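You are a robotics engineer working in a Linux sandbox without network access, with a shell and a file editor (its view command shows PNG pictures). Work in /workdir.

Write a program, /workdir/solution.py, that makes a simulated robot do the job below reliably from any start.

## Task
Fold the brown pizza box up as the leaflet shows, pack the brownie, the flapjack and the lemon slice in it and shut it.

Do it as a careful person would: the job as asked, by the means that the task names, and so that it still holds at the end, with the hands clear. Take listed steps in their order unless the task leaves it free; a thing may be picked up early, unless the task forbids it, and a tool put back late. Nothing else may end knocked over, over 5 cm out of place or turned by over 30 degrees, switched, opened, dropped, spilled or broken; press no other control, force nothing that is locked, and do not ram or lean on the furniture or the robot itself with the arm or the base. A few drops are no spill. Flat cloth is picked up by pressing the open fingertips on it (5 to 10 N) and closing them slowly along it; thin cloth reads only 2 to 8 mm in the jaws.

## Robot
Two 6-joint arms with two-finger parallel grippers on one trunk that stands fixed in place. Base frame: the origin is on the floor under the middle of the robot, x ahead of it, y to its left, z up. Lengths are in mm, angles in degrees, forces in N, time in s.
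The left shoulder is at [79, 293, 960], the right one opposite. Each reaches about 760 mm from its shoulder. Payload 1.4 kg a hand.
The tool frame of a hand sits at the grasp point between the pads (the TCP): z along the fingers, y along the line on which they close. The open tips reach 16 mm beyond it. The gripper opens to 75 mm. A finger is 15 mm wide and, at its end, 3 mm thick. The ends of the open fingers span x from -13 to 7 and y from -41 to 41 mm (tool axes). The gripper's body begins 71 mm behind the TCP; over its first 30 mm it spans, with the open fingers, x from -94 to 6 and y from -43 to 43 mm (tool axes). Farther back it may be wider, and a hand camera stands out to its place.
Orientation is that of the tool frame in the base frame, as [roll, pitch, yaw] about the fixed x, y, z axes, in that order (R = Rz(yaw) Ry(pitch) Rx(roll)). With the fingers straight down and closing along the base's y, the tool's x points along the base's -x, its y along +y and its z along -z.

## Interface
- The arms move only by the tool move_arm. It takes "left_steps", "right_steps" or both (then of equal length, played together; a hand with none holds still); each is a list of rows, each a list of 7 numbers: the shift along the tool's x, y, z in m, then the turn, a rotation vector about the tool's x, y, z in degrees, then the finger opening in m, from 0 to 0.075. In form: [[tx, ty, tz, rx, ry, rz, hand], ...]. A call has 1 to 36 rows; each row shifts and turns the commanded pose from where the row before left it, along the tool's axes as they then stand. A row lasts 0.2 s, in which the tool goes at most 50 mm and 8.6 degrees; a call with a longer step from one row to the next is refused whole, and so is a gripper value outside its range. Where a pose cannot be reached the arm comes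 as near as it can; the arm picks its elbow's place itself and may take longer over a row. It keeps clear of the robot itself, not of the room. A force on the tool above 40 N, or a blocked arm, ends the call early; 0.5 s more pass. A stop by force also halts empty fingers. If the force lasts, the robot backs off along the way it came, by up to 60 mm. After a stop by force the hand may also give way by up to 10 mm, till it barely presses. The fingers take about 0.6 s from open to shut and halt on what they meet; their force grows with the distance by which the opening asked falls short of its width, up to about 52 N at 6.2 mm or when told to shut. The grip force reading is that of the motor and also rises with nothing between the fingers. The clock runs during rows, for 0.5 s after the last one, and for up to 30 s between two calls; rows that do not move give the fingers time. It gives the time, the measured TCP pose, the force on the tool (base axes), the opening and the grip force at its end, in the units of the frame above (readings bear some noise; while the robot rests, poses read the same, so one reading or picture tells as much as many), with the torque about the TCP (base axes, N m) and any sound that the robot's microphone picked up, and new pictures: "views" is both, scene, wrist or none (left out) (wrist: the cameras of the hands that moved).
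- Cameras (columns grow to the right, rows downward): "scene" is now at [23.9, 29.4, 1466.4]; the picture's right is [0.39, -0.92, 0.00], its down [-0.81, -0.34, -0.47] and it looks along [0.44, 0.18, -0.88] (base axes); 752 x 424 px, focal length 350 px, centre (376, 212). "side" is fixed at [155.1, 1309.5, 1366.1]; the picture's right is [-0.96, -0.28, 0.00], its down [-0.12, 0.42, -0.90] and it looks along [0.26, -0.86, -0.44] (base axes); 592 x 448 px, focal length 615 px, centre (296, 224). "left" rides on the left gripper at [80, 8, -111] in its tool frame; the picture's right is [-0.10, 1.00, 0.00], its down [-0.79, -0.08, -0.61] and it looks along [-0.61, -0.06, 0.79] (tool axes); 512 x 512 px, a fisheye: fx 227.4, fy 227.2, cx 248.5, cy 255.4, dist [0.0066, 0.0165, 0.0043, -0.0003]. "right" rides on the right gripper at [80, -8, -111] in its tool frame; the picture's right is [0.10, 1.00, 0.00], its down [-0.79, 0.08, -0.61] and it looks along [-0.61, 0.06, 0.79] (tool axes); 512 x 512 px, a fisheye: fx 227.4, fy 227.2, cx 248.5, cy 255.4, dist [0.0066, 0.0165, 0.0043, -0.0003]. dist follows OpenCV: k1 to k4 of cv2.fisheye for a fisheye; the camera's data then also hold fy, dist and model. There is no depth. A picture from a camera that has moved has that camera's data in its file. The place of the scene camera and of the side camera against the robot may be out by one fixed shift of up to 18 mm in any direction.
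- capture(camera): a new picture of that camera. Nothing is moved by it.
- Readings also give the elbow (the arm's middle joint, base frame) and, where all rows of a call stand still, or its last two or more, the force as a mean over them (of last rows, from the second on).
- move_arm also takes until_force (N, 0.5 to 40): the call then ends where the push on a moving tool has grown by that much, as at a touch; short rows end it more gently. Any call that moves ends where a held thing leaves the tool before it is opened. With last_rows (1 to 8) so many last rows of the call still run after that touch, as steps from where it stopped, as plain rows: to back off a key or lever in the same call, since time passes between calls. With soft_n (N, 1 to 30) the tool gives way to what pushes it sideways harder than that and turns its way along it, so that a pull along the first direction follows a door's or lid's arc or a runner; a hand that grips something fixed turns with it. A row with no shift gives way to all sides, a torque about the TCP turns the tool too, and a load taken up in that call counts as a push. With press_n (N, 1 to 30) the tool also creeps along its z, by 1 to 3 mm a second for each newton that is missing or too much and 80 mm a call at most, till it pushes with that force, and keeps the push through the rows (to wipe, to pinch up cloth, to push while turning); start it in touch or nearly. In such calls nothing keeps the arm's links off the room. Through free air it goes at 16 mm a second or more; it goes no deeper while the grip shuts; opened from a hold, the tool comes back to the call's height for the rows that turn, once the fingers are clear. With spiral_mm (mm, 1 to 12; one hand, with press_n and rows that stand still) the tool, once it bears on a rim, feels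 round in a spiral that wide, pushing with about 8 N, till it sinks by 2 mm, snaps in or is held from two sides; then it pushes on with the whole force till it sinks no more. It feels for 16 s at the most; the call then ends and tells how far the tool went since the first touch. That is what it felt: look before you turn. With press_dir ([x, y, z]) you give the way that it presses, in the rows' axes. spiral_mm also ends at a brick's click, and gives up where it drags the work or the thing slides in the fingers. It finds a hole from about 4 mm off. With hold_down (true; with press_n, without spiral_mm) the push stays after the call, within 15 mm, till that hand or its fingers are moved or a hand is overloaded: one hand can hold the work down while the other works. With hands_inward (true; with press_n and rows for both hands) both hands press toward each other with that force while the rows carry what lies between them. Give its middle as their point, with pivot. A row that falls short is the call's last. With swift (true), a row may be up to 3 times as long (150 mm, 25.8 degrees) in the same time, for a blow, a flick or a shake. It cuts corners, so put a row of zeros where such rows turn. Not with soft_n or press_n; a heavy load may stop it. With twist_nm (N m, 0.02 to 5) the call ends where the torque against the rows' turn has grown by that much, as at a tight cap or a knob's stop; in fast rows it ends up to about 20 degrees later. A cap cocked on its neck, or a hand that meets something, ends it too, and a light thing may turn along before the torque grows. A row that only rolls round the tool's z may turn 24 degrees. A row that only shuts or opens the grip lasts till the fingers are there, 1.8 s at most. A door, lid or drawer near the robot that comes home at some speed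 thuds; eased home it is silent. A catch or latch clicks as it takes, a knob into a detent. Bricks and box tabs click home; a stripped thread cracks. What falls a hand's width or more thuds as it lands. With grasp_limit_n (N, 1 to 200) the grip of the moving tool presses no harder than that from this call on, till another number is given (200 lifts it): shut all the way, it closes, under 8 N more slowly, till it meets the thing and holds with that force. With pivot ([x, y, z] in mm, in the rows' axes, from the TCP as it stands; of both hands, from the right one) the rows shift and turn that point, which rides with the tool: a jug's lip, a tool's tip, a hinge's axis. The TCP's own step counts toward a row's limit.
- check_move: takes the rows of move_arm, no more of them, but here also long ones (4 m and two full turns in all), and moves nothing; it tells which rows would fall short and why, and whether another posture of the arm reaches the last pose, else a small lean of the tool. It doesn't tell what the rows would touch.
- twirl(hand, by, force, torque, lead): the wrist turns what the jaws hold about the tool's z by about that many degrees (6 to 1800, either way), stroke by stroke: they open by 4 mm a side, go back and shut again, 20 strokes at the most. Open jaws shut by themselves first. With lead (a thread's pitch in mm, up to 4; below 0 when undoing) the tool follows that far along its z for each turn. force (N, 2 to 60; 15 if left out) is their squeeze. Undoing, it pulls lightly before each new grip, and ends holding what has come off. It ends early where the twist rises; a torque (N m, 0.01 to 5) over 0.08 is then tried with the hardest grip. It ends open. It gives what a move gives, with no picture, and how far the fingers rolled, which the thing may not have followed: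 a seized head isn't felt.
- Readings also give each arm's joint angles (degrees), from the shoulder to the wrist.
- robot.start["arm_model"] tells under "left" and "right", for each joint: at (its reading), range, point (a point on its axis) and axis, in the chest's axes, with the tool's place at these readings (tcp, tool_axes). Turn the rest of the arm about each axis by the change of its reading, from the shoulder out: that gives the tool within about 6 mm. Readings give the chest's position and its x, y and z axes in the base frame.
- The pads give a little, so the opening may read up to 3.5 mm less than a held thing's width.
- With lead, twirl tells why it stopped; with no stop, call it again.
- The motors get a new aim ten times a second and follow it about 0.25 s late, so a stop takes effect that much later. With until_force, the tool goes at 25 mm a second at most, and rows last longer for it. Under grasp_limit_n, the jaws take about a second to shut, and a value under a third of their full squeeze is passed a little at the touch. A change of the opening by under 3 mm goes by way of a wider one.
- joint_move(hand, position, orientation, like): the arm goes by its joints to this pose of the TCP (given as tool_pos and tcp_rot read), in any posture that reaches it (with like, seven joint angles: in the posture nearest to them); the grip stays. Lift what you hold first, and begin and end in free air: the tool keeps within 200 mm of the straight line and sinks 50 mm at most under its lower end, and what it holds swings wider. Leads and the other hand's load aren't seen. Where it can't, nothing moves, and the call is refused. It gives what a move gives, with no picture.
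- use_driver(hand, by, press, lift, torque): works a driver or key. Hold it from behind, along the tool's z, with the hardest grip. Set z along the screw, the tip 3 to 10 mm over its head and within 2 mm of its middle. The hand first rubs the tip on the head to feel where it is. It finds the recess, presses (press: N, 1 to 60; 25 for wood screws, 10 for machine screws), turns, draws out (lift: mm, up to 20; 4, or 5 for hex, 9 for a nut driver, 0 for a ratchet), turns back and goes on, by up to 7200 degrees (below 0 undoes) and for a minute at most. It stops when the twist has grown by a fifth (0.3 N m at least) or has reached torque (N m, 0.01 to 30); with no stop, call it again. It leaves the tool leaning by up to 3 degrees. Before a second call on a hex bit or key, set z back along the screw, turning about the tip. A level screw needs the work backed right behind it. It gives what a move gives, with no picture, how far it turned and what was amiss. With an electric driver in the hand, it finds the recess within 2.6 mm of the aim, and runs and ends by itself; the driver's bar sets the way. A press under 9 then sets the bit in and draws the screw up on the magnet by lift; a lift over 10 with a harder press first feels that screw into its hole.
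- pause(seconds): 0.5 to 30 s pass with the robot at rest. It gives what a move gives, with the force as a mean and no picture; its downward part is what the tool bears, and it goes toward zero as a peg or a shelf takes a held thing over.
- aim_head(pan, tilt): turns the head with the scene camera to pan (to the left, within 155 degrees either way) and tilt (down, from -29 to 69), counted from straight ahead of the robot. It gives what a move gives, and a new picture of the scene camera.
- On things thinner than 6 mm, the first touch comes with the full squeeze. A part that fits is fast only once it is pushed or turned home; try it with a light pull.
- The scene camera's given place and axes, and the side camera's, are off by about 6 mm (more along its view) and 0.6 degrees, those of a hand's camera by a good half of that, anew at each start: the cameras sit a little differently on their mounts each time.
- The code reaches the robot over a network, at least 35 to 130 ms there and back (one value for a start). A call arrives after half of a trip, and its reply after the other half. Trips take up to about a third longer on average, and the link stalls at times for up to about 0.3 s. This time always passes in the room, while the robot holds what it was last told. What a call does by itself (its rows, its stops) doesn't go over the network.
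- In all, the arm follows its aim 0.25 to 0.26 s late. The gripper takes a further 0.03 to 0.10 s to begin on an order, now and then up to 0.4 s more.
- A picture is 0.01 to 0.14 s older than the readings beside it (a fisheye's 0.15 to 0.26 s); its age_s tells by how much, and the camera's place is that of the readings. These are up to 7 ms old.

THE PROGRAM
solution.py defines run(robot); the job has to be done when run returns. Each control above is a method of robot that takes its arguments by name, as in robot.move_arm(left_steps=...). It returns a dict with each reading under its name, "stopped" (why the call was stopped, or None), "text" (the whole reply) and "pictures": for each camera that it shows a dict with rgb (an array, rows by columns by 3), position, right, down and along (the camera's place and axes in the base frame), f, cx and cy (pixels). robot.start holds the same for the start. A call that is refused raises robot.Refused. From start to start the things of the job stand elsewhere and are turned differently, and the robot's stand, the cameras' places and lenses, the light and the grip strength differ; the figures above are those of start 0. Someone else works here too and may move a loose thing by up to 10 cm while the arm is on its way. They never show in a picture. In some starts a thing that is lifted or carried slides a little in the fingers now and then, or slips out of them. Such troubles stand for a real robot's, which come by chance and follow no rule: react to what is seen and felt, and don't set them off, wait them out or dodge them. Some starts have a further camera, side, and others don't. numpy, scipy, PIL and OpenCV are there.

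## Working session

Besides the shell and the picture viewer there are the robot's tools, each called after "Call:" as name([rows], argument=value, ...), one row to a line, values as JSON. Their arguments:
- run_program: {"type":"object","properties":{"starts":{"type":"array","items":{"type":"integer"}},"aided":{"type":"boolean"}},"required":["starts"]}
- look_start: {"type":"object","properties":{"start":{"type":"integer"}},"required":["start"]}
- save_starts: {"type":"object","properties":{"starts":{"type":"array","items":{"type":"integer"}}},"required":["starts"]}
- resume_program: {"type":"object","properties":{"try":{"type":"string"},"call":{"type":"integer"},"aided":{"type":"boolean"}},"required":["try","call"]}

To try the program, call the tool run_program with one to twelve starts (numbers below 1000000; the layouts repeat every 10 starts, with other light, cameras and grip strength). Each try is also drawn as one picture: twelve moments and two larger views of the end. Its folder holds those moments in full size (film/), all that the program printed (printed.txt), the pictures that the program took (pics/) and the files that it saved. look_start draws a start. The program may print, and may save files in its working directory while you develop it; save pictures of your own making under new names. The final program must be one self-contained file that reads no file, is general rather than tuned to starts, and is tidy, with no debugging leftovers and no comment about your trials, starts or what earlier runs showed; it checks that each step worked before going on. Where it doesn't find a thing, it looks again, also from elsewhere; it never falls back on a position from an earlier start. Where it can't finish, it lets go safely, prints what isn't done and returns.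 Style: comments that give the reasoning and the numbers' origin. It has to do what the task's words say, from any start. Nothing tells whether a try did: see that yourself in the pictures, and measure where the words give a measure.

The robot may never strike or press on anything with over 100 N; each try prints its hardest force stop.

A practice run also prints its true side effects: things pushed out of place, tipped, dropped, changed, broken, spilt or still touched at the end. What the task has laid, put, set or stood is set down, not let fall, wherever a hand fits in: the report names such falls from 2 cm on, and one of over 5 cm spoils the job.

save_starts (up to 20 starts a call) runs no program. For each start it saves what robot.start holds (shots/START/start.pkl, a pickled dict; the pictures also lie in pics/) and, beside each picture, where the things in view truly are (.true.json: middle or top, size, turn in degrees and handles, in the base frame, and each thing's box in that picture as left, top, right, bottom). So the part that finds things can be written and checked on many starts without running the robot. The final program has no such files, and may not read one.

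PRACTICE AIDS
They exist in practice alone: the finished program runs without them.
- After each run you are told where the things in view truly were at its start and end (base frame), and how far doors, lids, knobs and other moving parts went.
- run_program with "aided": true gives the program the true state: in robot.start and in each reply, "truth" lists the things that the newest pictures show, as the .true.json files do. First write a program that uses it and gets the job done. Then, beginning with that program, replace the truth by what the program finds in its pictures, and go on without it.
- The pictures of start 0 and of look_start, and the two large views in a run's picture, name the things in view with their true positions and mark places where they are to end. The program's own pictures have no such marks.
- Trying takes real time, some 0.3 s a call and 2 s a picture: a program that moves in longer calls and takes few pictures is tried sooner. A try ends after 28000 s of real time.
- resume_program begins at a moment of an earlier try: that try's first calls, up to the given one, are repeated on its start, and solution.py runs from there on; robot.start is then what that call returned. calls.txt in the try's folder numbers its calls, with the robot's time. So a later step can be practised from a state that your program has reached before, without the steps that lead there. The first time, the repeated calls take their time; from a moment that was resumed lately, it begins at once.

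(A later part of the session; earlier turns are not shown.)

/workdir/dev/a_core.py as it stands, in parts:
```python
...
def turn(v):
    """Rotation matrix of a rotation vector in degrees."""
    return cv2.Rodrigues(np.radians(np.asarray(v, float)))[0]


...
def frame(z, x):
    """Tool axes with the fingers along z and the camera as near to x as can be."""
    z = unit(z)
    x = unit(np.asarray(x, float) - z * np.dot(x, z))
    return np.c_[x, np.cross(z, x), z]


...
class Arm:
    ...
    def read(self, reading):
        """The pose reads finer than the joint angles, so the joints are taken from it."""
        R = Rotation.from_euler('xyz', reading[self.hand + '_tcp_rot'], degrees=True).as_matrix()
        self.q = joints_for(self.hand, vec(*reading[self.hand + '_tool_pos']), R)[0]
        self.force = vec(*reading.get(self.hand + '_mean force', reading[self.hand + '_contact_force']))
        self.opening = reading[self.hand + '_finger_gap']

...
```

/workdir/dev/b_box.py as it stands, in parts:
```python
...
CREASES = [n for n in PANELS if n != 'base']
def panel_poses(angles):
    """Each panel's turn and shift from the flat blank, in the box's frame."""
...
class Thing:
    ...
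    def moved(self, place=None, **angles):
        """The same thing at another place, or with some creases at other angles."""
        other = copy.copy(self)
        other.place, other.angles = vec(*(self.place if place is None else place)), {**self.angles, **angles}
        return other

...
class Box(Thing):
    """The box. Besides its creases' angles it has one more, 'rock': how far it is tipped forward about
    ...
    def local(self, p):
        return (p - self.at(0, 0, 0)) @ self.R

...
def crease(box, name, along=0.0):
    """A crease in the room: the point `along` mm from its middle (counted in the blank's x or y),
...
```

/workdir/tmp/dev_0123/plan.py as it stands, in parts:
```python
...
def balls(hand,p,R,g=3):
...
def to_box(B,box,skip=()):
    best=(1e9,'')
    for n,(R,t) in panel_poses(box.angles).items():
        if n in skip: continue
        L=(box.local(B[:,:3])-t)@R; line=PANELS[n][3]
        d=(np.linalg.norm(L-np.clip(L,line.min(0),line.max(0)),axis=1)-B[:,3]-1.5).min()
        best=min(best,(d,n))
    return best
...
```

```bash
cd /workdir; for r in runs/077_start* runs/078_start*; do n=$(basename $r); echo $n; ./lg $n 260 | grep -v settle | sed -n '/MARK wing-/,/MARK flap/p' | grep -E 'pinched|over|^V' | sed -E 's/front 90.*100\/[0-9]* //; s/side\+.*wing- [0-9]*\/[0-9]*//' | cut -c1-130; done 2>&1 | head -130
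```

```text
077_start40
V 404 lid [430.3 91.2 -13.] err [-5.5 5.1 0.1] back 34/ lid 6/ 
 410 pinched grip 52.1 gap 2 tips [-18.8 286.9 157.9] [-18.8 288.4 156.6] F [2.7 3.1 -0.2]
 411 over grip 51.7 gap 2 tips [-21.2 287.2 113.2] [-21.2 287.9 115.] F [1.9 -0.9 2.8]
V 417 lid [428.1 93.9 -12.8] err [-2.6 6.6 0.2] back 34/ lid 4/ flap 84/70 
077_start44
077_start45
V 442 lid [432.8 91.7 -12.4] err [-5.5 5.1 -0.] back 31/ lid 6/ flap 0/-1 
 447 pinched grip 57.8 gap 2.2 tips [-22.1 296.6 143.7] [-22.1 298.2 142.2] F [3.9 4.5 0.3]
 448 over grip 57.9 gap 2.3 tips [-23. 294.5 104.1] [-23. 295.4 106.3] F [0.4 -0.1 1.6]
V 454 lid [435.3 92.2 -13.4] err [-3. 3.7 0.] back 28/ lid 6/ flap 85/68 
077_start49
V 325 lid [428.2 93.2 -12.7] err [-7.1 4. 0.8] back 34/33 lid 4/ 
 331 pinched grip 53 gap 2.2 tips [-21.9 291.8 153.4] [-21.9 293.5 151.9] F [4.2 4.4 0.5]
 332 over grip 53.8 gap 2.4 tips [-21.6 286.8 107.1] [-21.5 287.7 109.4] F [-0.1 -0.2 2.4]
V 338 lid [434. 93.6 -13.2] err [-2.2 3.3 0.2] back 31/ lid 5/ flap 73/68 
077_start50
V 374 lid [429.8 91.3 -12.2] err [-3.9 1.5 -0.5] back 32/ lid 6/ flap 0/-1 
 379 pinched grip 52.1 gap 1.8 tips [-21.5 293.9 151.2] [-21.5 295.3 150.] F [3.2 4.1 -0.]
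 380 over grip 51.8 gap 1.8 tips [-24.5 291.3 110.] [-24.5 291.9 111.7] F [1.5 0.7 1.9]
V 386 lid [435.7 91.1 -12.3] err [-0.9 1.3 0.4] back 29/ lid 7/ flap 70/68 
077_start51
V 372 lid [425.8 97.9 -10.9] err [-6.9 7.8 0.9] back 36/32 lid 2/ 
 378 pinched grip 51.1 gap 2.1 tips [-19.9 292.6 151.4] [-19.9 294.1 150.] F [4.1 4.8 0.4]
 379 over grip 51.4 gap 1.8 tips [-19.4 287.6 111.4] [-19.4 288.3 113.1] F [0.2 0.1 3.1]
V 385 lid [423.1 100.9 -12.] err [-8.6 8.8 0.8] back 37/ flap 89/68 
077_start52
V 402 lid [430.2 90.4 -12.6] err [-3.7 1.6 0.5] back 30/ lid 7/ flap 0/-1 
 406 pinched grip 57.1 gap 2.1 tips [-18. 299.6 143.4] [-18. 301.2 142.] F [3.4 4.1 -0.2]
 407 over grip 57 gap 2.1 tips [-19.4 293.5 106.1] [-19.4 294.4 108.] F [-0.4 -0.9 2.6]
V 413 lid [433.3 93.8 -13.3] err [-1.6 2.1 -0.2] back 28/ lid 7/ flap 71/68 
077_start53
V 380 lid [428.7 91.9 -12.6] err [-5.7 2.4 0.1] back 35/ lid 4/ flap 0/-4 
 386 pinched grip 52.4 gap 2.2 tips [-19.9 289.5 151.6] [-19.9 291.2 150.2] F [3.7 3.7 0.4]
 387 over grip 51.7 gap 2.2 tips [-24.3 290.3 114.3] [-24.3 291.1 116.3] F [1.3 -0. 2.2]
V 393 lid [429.8 93. -12.9] err [-2.6 2.6 -0.2] back 32/ lid 5/ flap 71/67 
077_start55
V 393 lid [431.1 92.1 -13.2] err [-3.7 1.7 0.7] back 30/ lid 6/ flap 0/-1 
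 399 pinched grip 57.6 gap 2.1 tips [-21.9 296.5 144.2] [-21.9 298. 142.8] F [4.2 4.7 0.3]
 400 over grip 57.7 gap 2.2 tips [-22.1 294.7 103.8] [-22.1 295.6 105.8] F [0.3 0.4 2.1]
V 406 lid [434.1 95.3 -14.1] err [-2.6 3.9 -0.2] back 30/ lid 5/ flap 73/67 
077_start56
V 339 lid [427.7 91. -8.5] err [-5.7 4.9 2.4] back 36/33 lid 2/ 
 343 pinched grip 41.6 gap 0 tips [-15.2 301.4 155.1] [-15.2 301.4 155.1] F [2.7 4.5 1.]
V 350 lid [437.9 97.9 -12.3] err [-1.5 6.8 -0.5] back 39/35 lid 1/5 flap 36/-1 
V 363 lid [427.7 94.6 -11.1] err [-3.7 1.5 -0.3] back 35/ lid 4/ flap 36/-1 
 369 pinched grip 41.7 gap 0 tips [-19.4 285.1 161.9] [-19.4 285.1 161.9] F [-0.4 -0.5 1.4]
V 376 lid [434.3 102.8 -12.5] err [-1. 6.7 -0.7] back 36/32 lid 0/4 flap 42/-1 
V 388 lid [425.6 95.2 -10.8] err [-3.8 4.1 0.] back 31/ lid 4/ flap 42/-1 
 394 pinched grip 40.5 gap 0 tips [-20.4 292.7 141.3] [-20.4 292.7 141.3] F [-1.2 -0.3 1.2]
V 401 lid [432.8 103.7 -12.4] err [-0.6 6.6 -0.5] back 32/29 lid 0/4 flap 45/-1 
V 413 lid [426. 95.8 -11.] err [-4.3 4.7 -0.1] back 30/30 lid 3/ flap 45/ 
 419 pinched grip 41.5 gap 0.3 tips [-17.5 299.5 132.5] [-17.5 299.8 132.4] F [0.3 -0.1 1.6]
V 426 lid [434.3 100.3 -12.4] err [-0.1 6.2 -0.5] back 31/28 lid 0/3 flap 46/-1 
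V 439 lid [427.1 95.2 -10.8] err [-3.3 5.1 0.1] back 28/28 lid 3/ flap 46/ 
 443 pinched grip 37.7 gap 0.1 tips [-23.8 303.7 128.6] [-23.8 303.8 128.6] F [-1.2 -0.9 1.2]
V 450 lid [434.8 93.7 -12.] err [-1.6 0.5 -0.2] back 26/28 lid 4/3 flap 31/-1 
V 463 lid [427.5 95. -11.1] err [-4.8 4.8 -0.3] back 26/28 lid 3/ flap 31/ 
 469 pinched grip 10.9 gap 3 tips [-19.7 305.9 132.8] [-19.7 308.7 131.8] F [3.5 3.1 0.9]
 470 over grip 9.1 gap 2.9 tips [-20.4 302.3 79.5] [-20.3 303.8 82.] F [0.4 -0.5 2.3]
V 476 lid [430.2 95.4 -11.7] err [-1.2 2.3 -0.9] back 20/19 lid 4/ flap 74/ 
077_start57
V 403 lid [426.5 93.4 -12.3] err [-5.4 5. 0.4] back 36/ lid 3/ flap 0/-1 
 409 pinched grip 59.3 gap 2.1 tips [-20.5 289.8 155.2] [-20.5 291.4 153.8] F [3.1 3.7 -0.1]
 410 over grip 59 gap 1.9 tips [-22.2 289.1 111.9] [-22.2 289.8 113.7] F [0.6 -1.4 1.4]
V 416 lid [424.4 94.6 -12.1] err [-1.6 7.2 1.6] back 35/ lid 2/ flap 83/68 
077_start58
V 374 lid [428.3 96.8 -12.3] err [-5.2 2.8 -0.5] back 36/ lid 2/ flap 0/-3 
 380 pinched grip 52 gap 1.9 tips [-21.5 289.7 151.9] [-21.6 291. 150.6] F [3.9 4.3 0.2]
 381 over grip 51.7 gap 1.9 tips [-27.3 289.6 111.] [-27.3 290.3 112.8] F [0.7 -0.4 2.7]
V 387 lid [432.6 97.4 -12.8] err [-0.9 2.4 0.] back 31/ lid 6/ flap 71/67 
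078_start60
V 324 lid [436.3 92.9 -12.5] err [-0.8 -2.2 0.1] back 32/30 lid 6/  rock 7/
 330 pinched grip 51.6 gap 2.3 tips [-20.3 294.6 152.6] [-20.4 296.3 151.1] F [2.4 3.2 -0.3]
 331 over grip 52.2 gap 2.3 tips [-23.6 295.5 113.8] [-23.6 296.4 115.9] F [2.2 1.2 4.]
V 337 lid [438.9 101.1 -12.8] err [-0.1 2.1 -0.2] back 30/ lid 6/ flap 71/69  rock 8/
078_start61
V 310 lid [439.4 92. -11.9] err [-2.7 -0.9 -1.3] back 40/38 lid 5/ 
 315 pinched grip 51.1 gap 1.9 tips [-18.2 274.2 177.5] [-18.2 275.7 176.4] F [4.2 4.5 0.5]
 316 over grip 50.5 gap 1.9 tips [-23.8 278.6 132.6] [-23.8 279.1 134.5] F [1.1 -1. 2.1]
V 322 lid [443. 92.1 -11.5] err [-1.1 0.1 -0.9] back 36/34 lid 5/ flap 72/ 
078_start62
V 289 lid [433.8 94.9 -12.] err [-1.4 0.9 -0.3] back 35/ lid 4/ flap 0/-1  rock 7/
 295 pinched grip 57.3 gap 2.3 tips [-19.7 288.8 153.4] [-19.7 290.5 151.9] F [3.9 4.8 0.2]
 296 over grip 57 gap 1.8 tips [-26.5 293.1 116.3] [-26.5 293.7 118.] F [2.6 -1.2 3.3]
V 302 lid [433.1 99.7 -12.4] err [-2.1 1.7 0.3] back 33/ lid 4/ flap 70/67  rock 7/
078_start63
V 316 lid [436.5 95.3 -12.5] err [-3. -1. -1.1] back 33/ lid 4/ flap 0/-1  rock 7/
 321 pinched grip 52.1 gap 2 tips [-18.8 294.8 148.1] [-18.8 296.3 146.7] F [4.3 4.4 0.1]
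 322 over grip 52.2 gap 2.4 tips [-19.5 291. 112.8] [-19.6 291.9 115.] F [2.2 -3. 4.4]
V 328 lid [434.5 106.5 -12.2] err [-3.9 4.2 0.2] back 16/13 lid 16/ flap 71/  rock 9/
078_start64
078_start65
V 334 lid [433.1 91.5 -12.] err [-1.7 -0.6 -0.4] back 34/ lid 4/ flap 0/-1  rock 7/
 339 pinched grip 58.2 gap 2 tips [-19.1 294.2 153.7] [-19.1 295.7 152.3] F [3.5 3.7 -0.1]
 340 over grip 58 gap 2 tips [-23.7 294.9 110.5] [-23.7 295.7 112.3] F [1.2 -0.6 2.]
V 346 lid [432.4 97.5 -11.7] err [-1.4 2.3 -1.1] back 33/ lid 3/ flap 72/69  rock 6/
078_start66
078_start67
V 340 lid [433.2 97.8 -11.7] err [-3.2 1.9 -1.4] back 36/ lid 1/ flap 0/-1  rock 10/
 346 pinched grip 58.6 gap 2.2 tips [-21.9 291.1 146.5] [-21.9 292.7 144.9] F [3.2 3.6 -0.]
 347 over grip 59.3 gap 2.5 tips [-18.3 286.8 117.2] [-18.4 287.8 119.5] F [2. -3.8 7.2]
V 353 lid [433.1 98.8 -11.] err [-1.3 4.9 0.3] back 35/-5 lid 1/ flap 14/  rock 11/
V 356 lid [439. 87.1 -12.7] err [2.6 -3.8 -0.4] back 33/-5 lid -2/ flap 14/ 
 360 pinched grip 58.8 gap 4.4 tips [-22.5 293.2 135.1] [-22.6 296.6 132.3] F [3.2 3.7 0.3]
 361 over grip 58.9 gap 2.4 tips [-15.8 293.9 93.9] [-15.8 295.1 96.] F [1.3 -4.2 7.6]
V 367 lid [441.6 84.4 -13.6] err [-1. 1.4 -0.3] back -3/-12 lid 18/ flap 69/  rock 8/
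078_start68
V 343 lid [434.3 91.6 -12.3] err [-0.8 -1.5 -0.1] back 33/31 lid 5/  rock 7/
 348 pinched grip 51.9 gap 2.3 tips [-21. 294.8 152.6] [-21. 296.5 151.1] F [3. 3.1 -0.2]
 349 over grip 52.6 gap 2.3 tips [-23.7 295.6 113.2] [-23.7 296.4 115.4] F [-0.9 0.6 3.9]
V 355 lid [435. 99.8 -12.7] err [-0.1 2.7 -0.6] back 32/ lid 4/ flap 72/70  rock 7/
078_start69
V 336 lid [438.1 94.2 -12.3] err [-0.2 -1.1 0.5] back 32/ lid 4/ flap 0/-1  rock 9/
 340 pinched grip 54.2 gap 2.3 tips [-18.3 297. 144.4] [-18.3 298.7 142.8] F [4.3 4.5 0.]
 341 over grip 54 gap 2.3 tips [-24.4 297.5 107.9] [-24.4 298.4 110.] F [1.1 -0.8 3.6]
V 347 lid [434.5 99.4 -12.9] err [-2.8 1.1 -0.2] back 34/ lid 2/ flap 68/67  rock 8/
078_start71
V 294 lid [436.7 96.1 -12.4] err [-1.1 0.3 -1.3] back 35/ lid 3/ flap 0/-1  rock 7/
 300 pinched grip 51.1 gap 2 tips [-20.1 292. 151.8] [-20.1 293.5 150.5] F [4.7 4.9 0.3]
 301 over grip 50.8 gap 2 tips [-24.3 294.4 114.7] [-24.3 295.1 116.6] F [1.3 0.1 2.]
V 307 lid [438.8 99.9 -12.8] err [-2. 1. -0.7] back 33/ lid 3/ flap 71/68  rock 7/
078_start74
V 305 lid [436.4 94.4 -12.4] err [-1.3 -0.9 -0.4] back 33/ lid 4/ flap 0/-1  rock 8/
 309 pinched grip 55.5 gap 1.9 tips [-19.9 295.6 145.8] [-19.9 297. 144.5] F [1.7 2.3 0.1]
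 310 over grip 55.6 gap 2.6 tips [-16.6 289.6 112.2] [-16.7 290.6 114.6] F [2.2 -4.1 7.6]
V 316 lid [436. 107.6 -12.1] err [-2.5 4.2 -0.1] back 27/-7 lid 4/ flap 78/  rock 11/
```

```bash
cd /workdir; cat dev/vw; ls runs/078_start74 | head -20; sed -n '305,318p' runs/078_start74/calls.txt | cut -c1-200
```

```text
#!/usr/bin/env python3
# vw RUN [-c x0,y0,x1,y1] [-k scale] [-n cols] names|all|cam : sheet of a run's pictures
import sys,glob,os,cv2,numpy as np
a=sys.argv[1:]; run=sorted(glob.glob('/workdir/runs/*'))[-1] if a[0]=='.' else sorted(glob.glob(f'/workdir/runs/{a[0]}*'))[-1]; a=a[1:]
crop=None;k=1;n=3
while a and a[0][0]=='-':
    if a[0]=='-c': crop=list(map(int,a[1].split(',')))
    if a[0]=='-k': k=float(a[1])
    if a[0]=='-n': n=int(a[1])
    a=a[2:]
fs=[]
for x in a: fs+=sorted(glob.glob(f'{run}/film/*.png')) if x=='film' else sorted(glob.glob(f'{run}/pics/{int(x):03d}_*.png')) if x.isdigit() else [f for f in sorted(glob.glob(f'{run}/pics/*{x}*.png')) if '/000_' not in f]
ims=[]
for f in fs:
    im=cv2.imread(f)
    if 'left' in f or 'right' in f: im=im[::-1,::-1]
    if crop: im=im[crop[1]:crop[3],crop[0]:crop[2]]
    im=cv2.resize(np.ascontiguousarray(im),None,fx=k,fy=k,interpolation=cv2.INTER_CUBIC if k>1 else cv2.INTER_AREA)
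    im=(255*(im/max(np.percentile(im,99),1)).clip(0,1)**.8).astype(np.uint8)
    cv2.putText(im,os.path.basename(f)[:-4],(3,14),0,.5,(0,255,255),1); ims.append(im)
H=max(i.shape[0] for i in ims);W=max(i.shape[1] for i in ims)
ims=[np.pad(i,((0,H-i.shape[0]),(0,W-i.shape[1]),(0,0))) for i in ims]; n=min(n,len(ims))
while len(ims)%n: ims.append(ims[0]*0)
cv2.imwrite('/workdir/tmp/a.png',np.vstack([np.hstack(ims[i:i+n]) for i in range(0,len(ims),n)])); print(run,[os.path.basename(f)[:-4] for f in fs])
calls.txt
film
film.png
log.txt
mark_G.pkl
mark_H.pkl
mark_J.pkl
mark_K1.pkl
mark_K10.pkl
mark_K2.pkl
mark_K3.pkl
mark_K4.pkl
mark_K5.pkl
mark_K6.pkl
mark_K7.pkl
mark_K8.pkl
mark_K9.pkl
mark_M.pkl
mark_M1.pkl
mark_N.pkl
305 734.6 s capture
306 737.9 s move_arm
307 739.2 s move_arm
308 740.5 s move_arm
309 743.1 s move_arm
310 748.9 s move_arm
311 757.5 s pause
312 761.2 s move_arm
313 763.2 s move_arm
314 764.5 s move_arm
315 766.5 s move_arm
316 766.6 s capture
317 770.3 s move_arm
318 772.3 s move_arm
```

```bash
cd /workdir/dev; ./vw 078_start74 -n 2 305 316; ls ../runs/078_start74/film; head -30 ../runs/078_start74/film/*.txt 2>/dev/null | head
```

```text
/workdir/runs/078_start74 ['305_left', '316_left']
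00_0s.png
01_39s.png
02_79s.png
03_130s.png
04_208s.png
05_291s.png
06_457s.png
07_599s.png
08_729s.png
09_876s.png
10_981s.png
11_1076s.png
```

View /workdir/tmp/a.png

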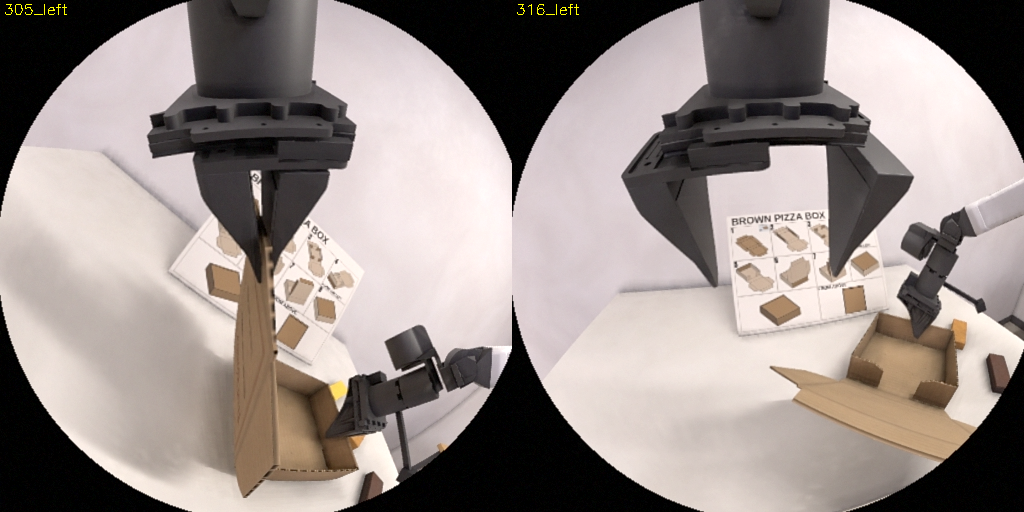

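```bash
cd /workdir/dev; cat vv.py; python3 vv.py 078_start74 305 316
```

```text
# vv.py RUN n n n ... : draws kept views with the model of that moment
exec(''.join(open('/workdir/dev/'+f).read() for f in ['a_core.py','b_box.py','c_see.py','d_job0.py','z_dev.py']))
import glob,sys
from util import save,grid
LOG=print
def kept(run,n):
    d=sorted(glob.glob(f'/workdir/runs/{run}*'))[-1]
    cam,p,R,pic,box,cakes,truth,g=pickle.load(open(f'{d}/view_{int(n):03d}.pkl','rb'))
    pic['rgb']=cv2.imdecode(pic['rgb'],1); v=View(pic); v.p,v.R=p,R
    return v,obj(box),obj(cakes),truth,g
def draw(view,things,k=1,crop=None):
    im=(255*(view.rgb/np.percentile(view.rgb,99)).clip(0,1)**.8).astype(np.uint8)
    im=cv2.resize(im,None,fx=k,fy=k,interpolation=cv2.INTER_CUBIC)
    for t in things:
        L=Outline(t,view); f,h,s=L.steps(1.5)
        for uv,hh,ss in zip(L.uv,h,s): cv2.circle(im,tuple(((uv+.5)*k-.5).round().astype(int).tolist()),0 if k<2 else 1,(0,255,0) if hh>.1 else (255,0,0) if ss else (0,0,255),-1)
    if 'dist' in view.lens: im=im[::-1,::-1]
    else: im=im[:,120:632]; im=np.pad(im,((0,88),(0,0),(0,0))) if k==1 else im
    return np.ascontiguousarray(im if crop is None else im[crop[1]*k:crop[3]*k,crop[0]*k:crop[2]*k])
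if __name__=='__main__' and sys.argv[0]=='vv.py':
    ims=[]
    for n in sys.argv[2:]:
        v,b,c,t,g=kept(sys.argv[1],n); im=draw(v,[b]); cv2.putText(im,n,(3,14),0,.5,(255,255,0),1); ims.append(im)
    save('a',grid(ims,min(3,len(ims))))
```

View /workdir/tmp/a.png

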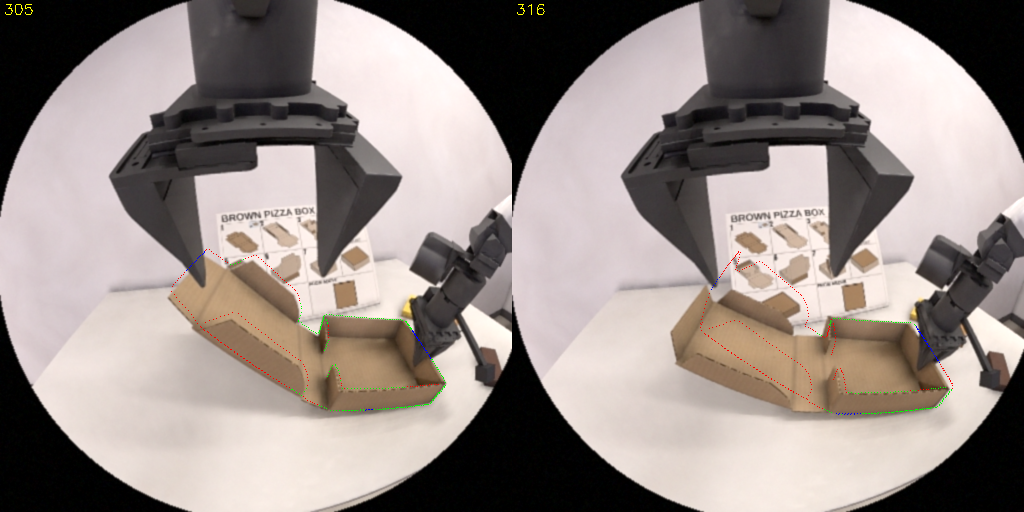

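```bash
cd /workdir/dev; sed -n 1,67p plan.py; ./../lg 078_start74 260 | sed -n '/MARK wing-/,/MARK flap/p' | cut -c1-200
```

```text
import sys; sys.path.insert(0,'/workdir')
exec(''.join(open('/workdir/dev/'+f).read() for f in ['a_core.py','b_box.py','c_see.py','d_job0.py']))
np.set_printoptions(precision=1, suppress=True, linewidth=220)
def hull(g):
    P=[]
    for s in (-1,1):
        P+=[(7,s*(g/2+22),-72,0),(-50,s*(g/2+15),-50,0),(-92,s*(g/2+15),-72,0),(6,s*42,-85,0),(-94,s*42,-85,0),(-44,s*42,-85,0),(6,s*42,-105,0),(-94,s*42,-105,0),(7,s*(g/2+12),-36,0),(-25,s*(g/2+9),-25,0)]
    P+=[(86,0,-133,18),(50,0,-135,8),(15,0,-135,8),(-44,0,-135,30),(-44,0,-165,30),(-44,0,-195,32),(-80,0,-115,15)]
    return np.array(P,float)
def balls(hand,p,R,g=3):
    q,room=joints_for(hand,p-R@TIP,R)
    P,A,_,_=links(hand,q); H=hull(g)
    out=[np.c_[p+H[:,:3]@R.T,H[:,3]]]
    d=unit(P[4]-P[3]); o=np.cross(A[3],d); 
    o=-o if o@unit(P[3]-P[2])<0 else o
    e=[(*(P[4]+o*60),38),(*P[3],42)]
    for t in np.linspace(0,1,7): e.append((*(P[2]+(P[3]-P[2])*t+(0,0,45*(1-t))),42))
    for t in np.linspace(0,1,7): e.append((*(P[1]+(P[2]-P[1])*t),45))
    return np.r_[out[0],np.array(e)],room,q
def to_box(B,box,skip=()):
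    best=(1e9,'')
    for n,(R,t) in panel_poses(box.angles).items():
        if n in skip: continue
        L=(box.local(B[:,:3])-t)@R; line=PANELS[n][3]
        d=(np.linalg.norm(L-np.clip(L,line.min(0),line.max(0)),axis=1)-B[:,3]-1.5).min()
        best=min(best,(d,n))
    return best
def apart(B1,B2):
    return (np.linalg.norm(B1[:,None,:3]-B2[None,:,:3],axis=2)-B1[:,None,3]-B2[None,:,3]).min()
def fold_axes(box,name,lean,flip,pitch):
    C,A,O,N=crease(box,name)
    return turn(A*lean)@frame(-N,A*flip)@turn((0,pitch,0))
def commanded(hand,p,R,push):
    q,_=joints_for(hand,p-R@TIP,R); P,A,tcp,ax=links(hand,q)
    q=q+np.cross(A,(p-P)/1000)@push/STIFF; _,_,tcp,ax=links(hand,q)
    return tcp+ax@TIP,ax
def plate(B):
    return (np.linalg.norm(B[:,:3]-np.clip(B[:,:3],(-100,-440,800),(163,440,850)),axis=1)-B[:,3]).min()
def path_balls(hand,path):
    """path: (p,R,gap,push)"""
    act=[];cmd=[];room=99
    for p,R,g,F in path:
        B,r,q=balls(hand,p,R,g); act.append(B); C,r2,_=balls(hand,*commanded(hand,p,R,F),g); cmd.append(C); room=min(room,r,r2+5)
    return np.vstack(act),np.vstack(cmd),room
def holders(hand,box,spots,F,boxes,leans=(0,15,25,35,45),asides=(-25,0,25),rolls=(-90,-45,0,45,90)):
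    out=[]
    for X,Y in spots:
      for lean in leans:
        for aside in asides:
          for roll in rolls:
            p=box.at(X,Y,2); R=hand_axes(hand,p,lean,aside,roll)
            if joints_for(hand,p-R@TIP,R)[1]<12 or np.degrees(np.arccos(-R[2,2]))>46: continue
            a,c,room=path_balls(hand,[(p,R,0,F)])
            low=a[a[:,2]-a[:,3]<830]
            m=min(room*2,2*min(to_box(low,bx,skip=('base','front','top','inner','lid','back','flap','wing+','wing-'))[0] for bx in boxes),plate(c),3*((a[:,2]-a[:,3]).min()-TABLE))
            if m>10: out.append((m,a,c,(X,Y,lean,aside,roll)))
    return out
def pick(works,holds):
    best=(-99,)
    for m0,a0,c0,tag0 in works:
        for m,a,c,tag in holds:
            if min(m,m0)<=best[0]: continue
            s=min(m,m0,apart(a0,a),apart(c0,c)+10)
            if s>best[0]: best=(round(s),tag0,tag)
    return best
def with_angles(box,**k):
    b=Box(*box.place); b.angles.update(box.angles); b.angles.update(k); return b
== MARK wing- call 302 t 731.5
 fit 434 455
 fit 434 455
V 305 lid [436.4 94.4 -12.4] err [-1.3 -0.9 -0.4] front 90/90 top 80/80 inner 100/100 back 33/ lid 4/ flap 0/-1 side+ 90/89 fe+ 90/90 be+ 90/89 wing+ 89/ side- 90/89 fe- 90/90 be- 90/90 wing- 89/89 ro
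 settle [-3.3 8.2 -5.4]
 309 pinched grip 55.5 gap 1.9 tips [-19.9 295.6 145.8] [-19.9 297. 144.5] F [1.7 2.3 0.1]
 310 over grip 55.6 gap 2.6 tips [-16.6 289.6 112.2] [-16.7 290.6 114.6] F [2.2 -4.1 7.6]
 fit 233 441
 fit 241 450
V 316 lid [436. 107.6 -12.1] err [-2.5 4.2 -0.1] front 90/90 top 80/80 inner 100/100 back 27/-7 lid 4/ flap 78/ side+ 90/89 fe+ 90/90 be+ 90/89 wing+ 89/ side- 90/89 fe- 90/90 be- 90/90 wing- 89/89 ro
== MARK flap call 316 t 766.5
```

```bash
cd /workdir/dev; cat > o21.py <<'E'
exec(open('/workdir/dev/plan.py').read())
def flap_way(box, flap, along, out=0.0):
    C, A, O, N = crease(box, 'flap', along)
    d = turn(A * flap) @ O
    return C + (16 + out) * d, frame(-d, -A) @ turn((0, -29, 0))
b=Box(435,95,-12).moved(**{n:90 for n in CREASES}); b=b.moved(top=80,inner=100,back=23,lid=4,flap=0,rock=8)
for t in (100,110,120,130,140,150):
    p,R=flap_way(b,t,-20); B,room,q=balls('left',p,R,2)
    Rl,tl=panel_poses(b.angles)['lid']; L=(b.local(B[:,:3])-tl)@Rl
    k=np.argsort(L[:,2]-B[:,3])[:4]
    print(t,q.round(),to_box(B,b,skip=('flap',)),[(*L[i].round().tolist(),B[i,3]) for i in k])
E
python3 o21.py; grep -n '' /dev/null; sed -n '309,312p' ../runs/078_start74/calls.txt
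```

```text
100 [  7.  11. 122.   6. 125. -30.] (np.float64(34.50496476831299), 'wing-') [(-44.0, 313.0, 41.0, np.float64(0.0)), (-44.0, 338.0, 46.0, np.float64(0.0)), (-10.0, 314.0, 47.0, np.float64(0.0)), (-10.0, 334.0, 51.0, np.float64(0.0))]
110 [ 11.  14. 126.  -5. 135. -36.] (np.float64(28.81746225502493), 'wing-') [(-44.0, 306.0, 37.0, np.float64(0.0)), (-10.0, 307.0, 44.0, np.float64(0.0)), (-44.0, 330.0, 46.0, np.float64(0.0)), (-10.0, 325.0, 50.0, np.float64(0.0))]
120 [ 14.  19. 130. -20. 144. -44.] (np.float64(21.017562030540173), 'wing-') [(-44.0, 300.0, 32.0, np.float64(0.0)), (-10.0, 299.0, 38.0, np.float64(0.0)), (-44.0, 322.0, 45.0, np.float64(0.0)), (-10.0, 317.0, 48.0, np.float64(0.0))]
130 [ 16.  26. 134. -42. 151. -58.] (np.float64(11.907998915515897), 'wing-') [(-44.0, 295.0, 25.0, np.float64(0.0)), (-10.0, 293.0, 32.0, np.float64(0.0)), (-66.0, 245.0, 40.0, np.float64(0.0)), (-44.0, 315.0, 42.0, np.float64(0.0))]
140 [ 17.  38. 136. -73. 155. -78.] (np.float64(-6.068566230536533), 'wing-') [(-44.0, 291.0, 18.0, np.float64(0.0)), (-66.0, 239.0, 24.0, np.float64(0.0)), (-10.0, 288.0, 24.0, np.float64(0.0)), (-61.0, 260.0, 31.0, np.float64(0.0))]
150 [  17.   53.  132. -106.  155. -102.] (np.float64(-28.389364206116483), 'back ear-') [(-66.0, 236.0, 7.0, np.float64(0.0)), (-44.0, 288.0, 11.0, np.float64(0.0)), (-59.0, 128.0, 51.0, np.float64(38.0)), (-76.0, 221.0, 16.0, np.float64(0.0))]
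309 743.1 s move_arm
310 748.9 s move_arm
311 757.5 s pause
312 761.2 s move_arm
```

```bash
cd /workdir; ./lg 078_start64 250 | grep -v 'settle' | sed -n '/MARK K4/,$p' | cut -c1-230
```

```text
== MARK K4 call 127 t 279.6
 confirm [-1.2 -1.7 -0.1] [-1.2 -1.7 -0.1] [199, 199, 190]
 # 131 [stopped in row 11 (right hand) the force on the tool passed its limit at 40 N (the readings are from after the stop); the commanded pose is now the measured one]
 ## [left_tool_pos [412.7, 229.6, 758.2], left_contact_force [4.5, -0.8, 2.1], left_finger_gap 0, left_joint angles [10, 42.8, 0, 98.8, 37.2, 86.8, -1.8], right_tool_pos [394.4, -70.8, 756.9], right_contact_force [-1.5, -2.7, -0.1
!! sliding the box a move was cut short stopped in row 11 (right hand) the force on the tool passed its limit at 40 N (the readings are from after the stop); the commanded pose is now the measured one
 fit 68 297
 fit 285 322
V 135 look [428.9 114.6 20.5] err [2.3 2.2 0.5] side+ 84/84 fe+ -7/-6 be+ -6/-6 side- 78/78 fe- -14/-13 be- -13/-12
 confirm [-1.6 0.2 -0.] [-1.6 0.2 -0.] [260, 260, 251]
 140 slid l at [-1.7 124.7 1.9] miss [-9.7 -3.3 0.4] F [-4.7 -0.6 10.4] gap 0.1
 140 slid r at [-39. -168.9 1.7] miss [1. 1.1 -0.5] F [3.6 1.8 6.1] gap 0.1
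 fit 267 322
 fit 280 317
V 144 look [426.1 110.1 6.4] err [1.4 2.8 0.4] side+ 84/84 fe+ -6/-6 be+ -6/-6 side- 78/78 fe- -13/-13 be- -13/-12
 confirm [-0.4 -0.7 0.1] [-0.4 -0.7 0.1] [300, 300, 296]
 149 slid l at [-5.4 128.3 2.4] miss [-13.4 0.3 0.9] F [2.7 -2. 8.2] gap 0.2
 149 slid r at [-33.8 -165.7 1.7] miss [6.2 4.3 0.3] F [2.7 0.3 6.8] gap 0.1
 fit 281 317
 fit 281 317
V 153 look [418.2 111.9 4.2] err [1.5 1.7 0.1] side+ 84/84 fe+ -7/-6 be+ -6/-6 side- 78/78 fe- -13/-13 be- -13/-12
 confirm [0.9 -4.2 -0.8] [0.9 -4.2 -0.8] [272, 272, 240]
 162 be+ l at [53.3 75.2 22.] miss [2. -2.8 -1.3] F [-6.1 2.7 1.9] gap 30.5
 165 nudge l at [91. 86.7 54.5] miss [-4.7 -0.4 16.] F [7.2 1. 6.2] gap 0.1
 169 be- l at [-67.2 61.4 23.3] miss [-14.9 -1.8 -4.8] F [5.3 -0.3 -1.7] gap 29.6
 172 nudge l at [-95.3 88.2 38.8] miss [2.4 1.1 0.2] F [-6.3 1.7 1.7] gap 0
 fit 234 276
V 178 look [419.3 110.2 4.4] err [2.7 0.1 0.4] side+ 68/70 fe+ -7/-6 be+ 81/82 side- 87/87 fe- -15/-13 be- 98/98
 confirm [-0.1 -3.1 -1.] [-0.1 -3.1 -1.] [237, 237, 255]
 183 nudge l at [89. 82.1 54.4] miss [-11.9 -5. 15.8] F [6.5 0.4 6.5] gap 0
 fit 229 274
V 189 look [419.2 110.1 4.4] err [1.5 -0.1 0.3] side+ 67/68 fe+ -5/-5 be+ 81/82 side- 87/87 fe- -15/-13 be- 98/98
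 confirm [0.5 -2.2 -1.] [0.6 -2.2 -1.] [267, 267, 278]
 194 nudge l at [77.6 82.5 40.7] miss [-23.9 -4.6 2.1] F [5. -0.9 2.3] gap 0
 fit 225 270
V 200 look [418.8 110.2 4.3] err [1.2 0.1 0.3] side+ 67/68 fe+ -5/-4 be+ 65/66 side- 87/87 fe- -15/-13 be- 98/98
 confirm [1.1 -2.1 -0.9] [1.1 -2.2 -0.9] [232, 232, 219]
 209 be+ l at [69. 71.5 32.6] miss [4.5 -3.5 -0.7] F [-6.5 2.8 1.] gap 30.1
 212 nudge l at [89.8 85.6 54.3] miss [-11.6 -1.5 15.7] F [6.1 0.8 7.] gap 0.1
 fit 233 275
V 218 look [419.5 111.9 4.4] err [0.8 1.8 0.4] side+ 68/68 fe+ -5/-4 be+ 90/91 side- 87/87 fe- -15/-13 be- 99/98
 confirm [4. -2.2 -0.7] [4. -2.1 -0.7] [330, 330, 240]
 223 nudge l at [76.8 82. 42.2] miss [-24.3 -5.1 3.6] F [5.4 -0.9 3.8] gap 0
 fit 224 271
V 229 look [419.8 111.1 4.4] err [1.2 0.9 0.4] side+ 67/68 fe+ -5/-4 be+ 72/73 side- 87/87 fe- -15/-13 be- 98/98
 confirm [0.3 -3.1 -1.] [0.3 -3.1 -1.] [235, 235, 257]
 238 be+ l at [70.3 67.5 34.5] miss [6. -7.5 1.3] F [-6.9 3.1 1.] gap 29.6
 241 nudge l at [92.4 86.6 53.7] miss [-8.9 -0.5 15.2] F [6.5 1. 7.3] gap 0.1
 fit 234 277
V 247 look [420.8 110.8 4.4] err [2.1 0.6 0.3] side+ 67/68 fe+ -5/-4 be+ 93/93 side- 87/87 fe- -14/-13 be- 98/98
!! fold the ears in folding the ears in did not work
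```

```bash
cd /workdir; ./lg 078_start66 250 | grep -v 'settle' | sed -n '/MARK K5/,$p' | cut -c1-200
```

```text
== MARK K5 call 200 t 483.6
== MARK be call 200 t 483.6
== MARK fe call 200 t 483.6
 confirm [-1.5 0.7 0.] [-1.5 0.7 0.] [243, 244, 237]
 209 engaged r at [-8.8 -205.7 -0.2] miss [3.2 4.9 1.2] F [1.9 -8.9 4.] gap 0
 210 lifted r at [-9.2 -193.1 41.8] miss [2.8 0.4 -5.4] F [-3.5 -12. 2.7] gap 0
 bears 61.1
 212 under r at [-13.4 -207.4 -0.9] miss [-1.4 3.2 0.5] F [-5.8 -6.4 1.6] gap 0
 213 second r at [-12.3 -146. 66.6] miss [-0.3 20.1 -2.1] F [1.4 0. -2.1] gap 0
 bears 5.2
 217 engaged r at [-11.4 -205.3 -0.8] miss [0.6 5.3 0.7] F [-6.2 -11.7 3.3] gap 0
 218 lifted r at [-11.2 -191. 44.] miss [0.8 2.5 -3.2] F [-5.4 -12.6 3.1] gap 0
 bears 59.2
 220 under r at [-14.3 -206.6 -0.4] miss [-2.3 4. 1.] F [-6.4 -7.3 1.6] gap 0
 221 second r at [-14.5 -174.9 64.5] miss [-2.5 -8.8 -4.3] F [-1.3 -5.3 -0.9] gap 0
 bears 33
 222 up r at [-7.7 -89.8 92.9] miss [4.3 11.3 3.9] F [-5.6 -4.8 -0.2] gap 0
== MARK G call 222 t 533.5
 223 30 grip 0 gap 40.3 tips [-19.5 -109. 66.] [-20.2 -70.5 77.9] F [4.6 3.3 -0.8]
 224 60 grip 0.1 gap 62.4 tips [-29.7 -127.8 31.] [-29. -70.4 55.3] F [-0.5 0.8 1.9]
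 225 90 grip 0.1 gap 60.7 tips [-31.1 -126.4 11.9] [-29.3 -70. 34.1] F [-4.5 -3.4 1.5]
 228 120 grip 0.1 gap 41.7 tips [-22.2 -109.1 14.1] [-22. -68.3 22.4] F [-4.2 -2.7 2.]
 229 150 grip 0.1 gap 27.9 tips [-15.8 -99.2 15.4] [-16.2 -71.3 16.9] F [-6.6 -4.9 0.9]
 230 low grip 0.1 gap 31.7 tips [-18.6 -105.2 2.2] [-18.7 -73.5 1.7] F [-4.4 -4.5 7.4]
 231 squeezed grip 41.6 gap 0.1 tips [-17.6 -93.9 4.3] [-17.6 -93.8 4.3] F [5.2 5.1 1.1]
== MARK H call 231 t 552.3
!! locking the front wall the inner wall did not close on the ears
 fit 743 756
 fit 743 756
V 236 look [414.3 117.7 3.] err [-0.7 -3.5 -0.6] front 9/9 top 15/25 inner 15/-1 side+ 85/84 fe+ 88/87 be+ 90/88 side- 84/84 fe- 85/87 be- 94/91
== MARK be call 237 t 571.2
== MARK fe call 237 t 571.2
 confirm [1.4 7.3 0.6] [1.4 7.2 0.6] [208, 208, 135]
 242 under r at [-13.3 -197.2 1.] miss [-1.3 13.4 2.5] F [-5.4 -5.6 2.3] gap 0.2
 243 second r at [-9.8 -153.2 62.8] miss [2.2 12.8 -6.] F [0.6 -2.7 -2.9] gap 0.2
 bears 11.3
 244 up r at [-10.4 -95.4 92.4] miss [1.6 5.6 3.4] F [-5.5 -6.4 -0.3] gap 0.2
== MARK G call 244 t 589.3
 245 60 grip 0.1 gap 61.4 tips [-27.9 -139.4 36.7] [-26. -82.4 59.4] F [0.4 -3.3 8.2]
!! locking the front wall the finger slipped off the inner wall
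 fit 834 873
 fit 834 873
V 251 look [412.7 176.1 1.9] err [0.2 -4.1 -0.6] front 49/46 top 24/27 inner 1/2 side+ 84/84 fe+ 87/87 be+ 90/ side- 83/83 fe- 84/87 be- 95/91
== MARK be call 252 t 615.5
== MARK fe call 252 t 615.5
 confirm [0.5 6.1 0.5] [0.5 6.1 0.5] [238, 238, 184]
 256 slid l at [8.5 124.4 -0.1] miss [0.5 -3.6 -1.5] F [-4.7 1.8 8.2] gap 0.1
 256 slid r at [-30.9 -56.7 2.3] miss [-5.9 -1.7 -1.8] F [1.3 3.2 6.6] gap 0
 fit 251 256
 fit 251 256
V 260 look [421. 129.5 2.3] err [1.9 2.4 0.7] front 35/37 top 25/27 inner 1/1 side+ 84/84 fe+ 86/87 be+ 90/88 side- 82/83 fe- 78/77 be- 94/91
 confirm [-1.2 0.3 0.2] [-1.2 0.3 0.2] [216, 216, 203]
 266 up r at [-8.4 -73. 88.2] miss [3.6 7.7 4.1] F [-5.1 -5.5 0.] gap 0
== MARK G call 266 t 650.5
 267 30 grip 0.1 gap 39.7 tips [-15.7 -110.8 71.1] [-16. -72.9 83.] F [4.3 2.5 0.7]
 268 60 grip 0.8 gap 62.7 tips [-17.8 -115.9 44.4] [-18.1 -59.9 72.6] F [3.3 1.7 5.9]
 269 90 grip 1.1 gap 60.8 tips [-16.9 -111.5 32.2] [-16.1 -56.5 58.2] F [-4.6 -3.8 4.9]
 274 120 grip 1 gap 42 tips [-15.4 -97.9 24.9] [-15.7 -57.1 34.8] F [-2.4 -2.7 5.]
 # 275 [stopped in row 5 (right hand) the held thing left the tool; the commanded pose is now the measured one]
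 279 150 grip 1.1 gap 28.2 tips [-11.2 -89.4 20.1] [-11.6 -61.3 22.6] F [0.8 0.8 5.5]
 280 low grip 14.4 gap 34.3 tips [-15.9 -97. 1.9] [-16.2 -62.7 1.6] F [-5.2 -7.5 8.3]
 281 squeezed grip 49.7 gap 8.6 tips [-14.1 -90.4 4.3] [-14.2 -81.8 4.3] F [1.8 1.6 0.6]
== MARK H call 281 t 674.7
 284 high grip 34.6 gap 8.6 tips [-18.2 -93.5 15.5] [-18.4 -84.9 15.4] F [2.8 2.8 -1.6]
T 285 ([430, 137, 752], 3, 1) {inner 121.2, top 58.2, front 90.5}
 286 slid grip 34.7 gap 8.6 tips [-23. -98.4 1.6] [-23.1 -89.8 1.3] F [-1.2 0.1 8.5]
T 287 ([427, 133, 741], 4, 0) {inner 120.4, top 59, front 90.5}
 288 slid grip 34.7 gap 8.6 tips [-23. -98.4 1.5] [-23.2 -89.8 1.2] F [-1. 0.3 8.8]
T 289 ([427, 133, 741], 4, 0) {inner 120.4, top 59.1, front 90.5}
 290 slid grip 34.8 gap 8.6 tips [-24.2 -98.3 -1.3] [-24.4 -89.7 -1.5] F [2. 1.8 21.8]
T 291 ([427, 133, 742], 4, 0) {inner 120.1, top 59.4, front 90.5}
T 295 open ([424, 112, 817], 3, 5) {inner 90.8, top 37.9, front 83.8}
!! locking the front wall the inner wall has sprung up again
 # 301 [heard thud, thud]
 fit 0 824
 fit 0 673
 fit 0 808
 fit 0 561
 fit 0 808
 fit 0 558
!! checking on locking the front wall the box is not where it was
 fit 0 822
 fit 0 675
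 fit 0 806
 fit 0 560
 fit 0 806
 fit 0 557
!! roll the front wall over the ears the box is not where it was
```

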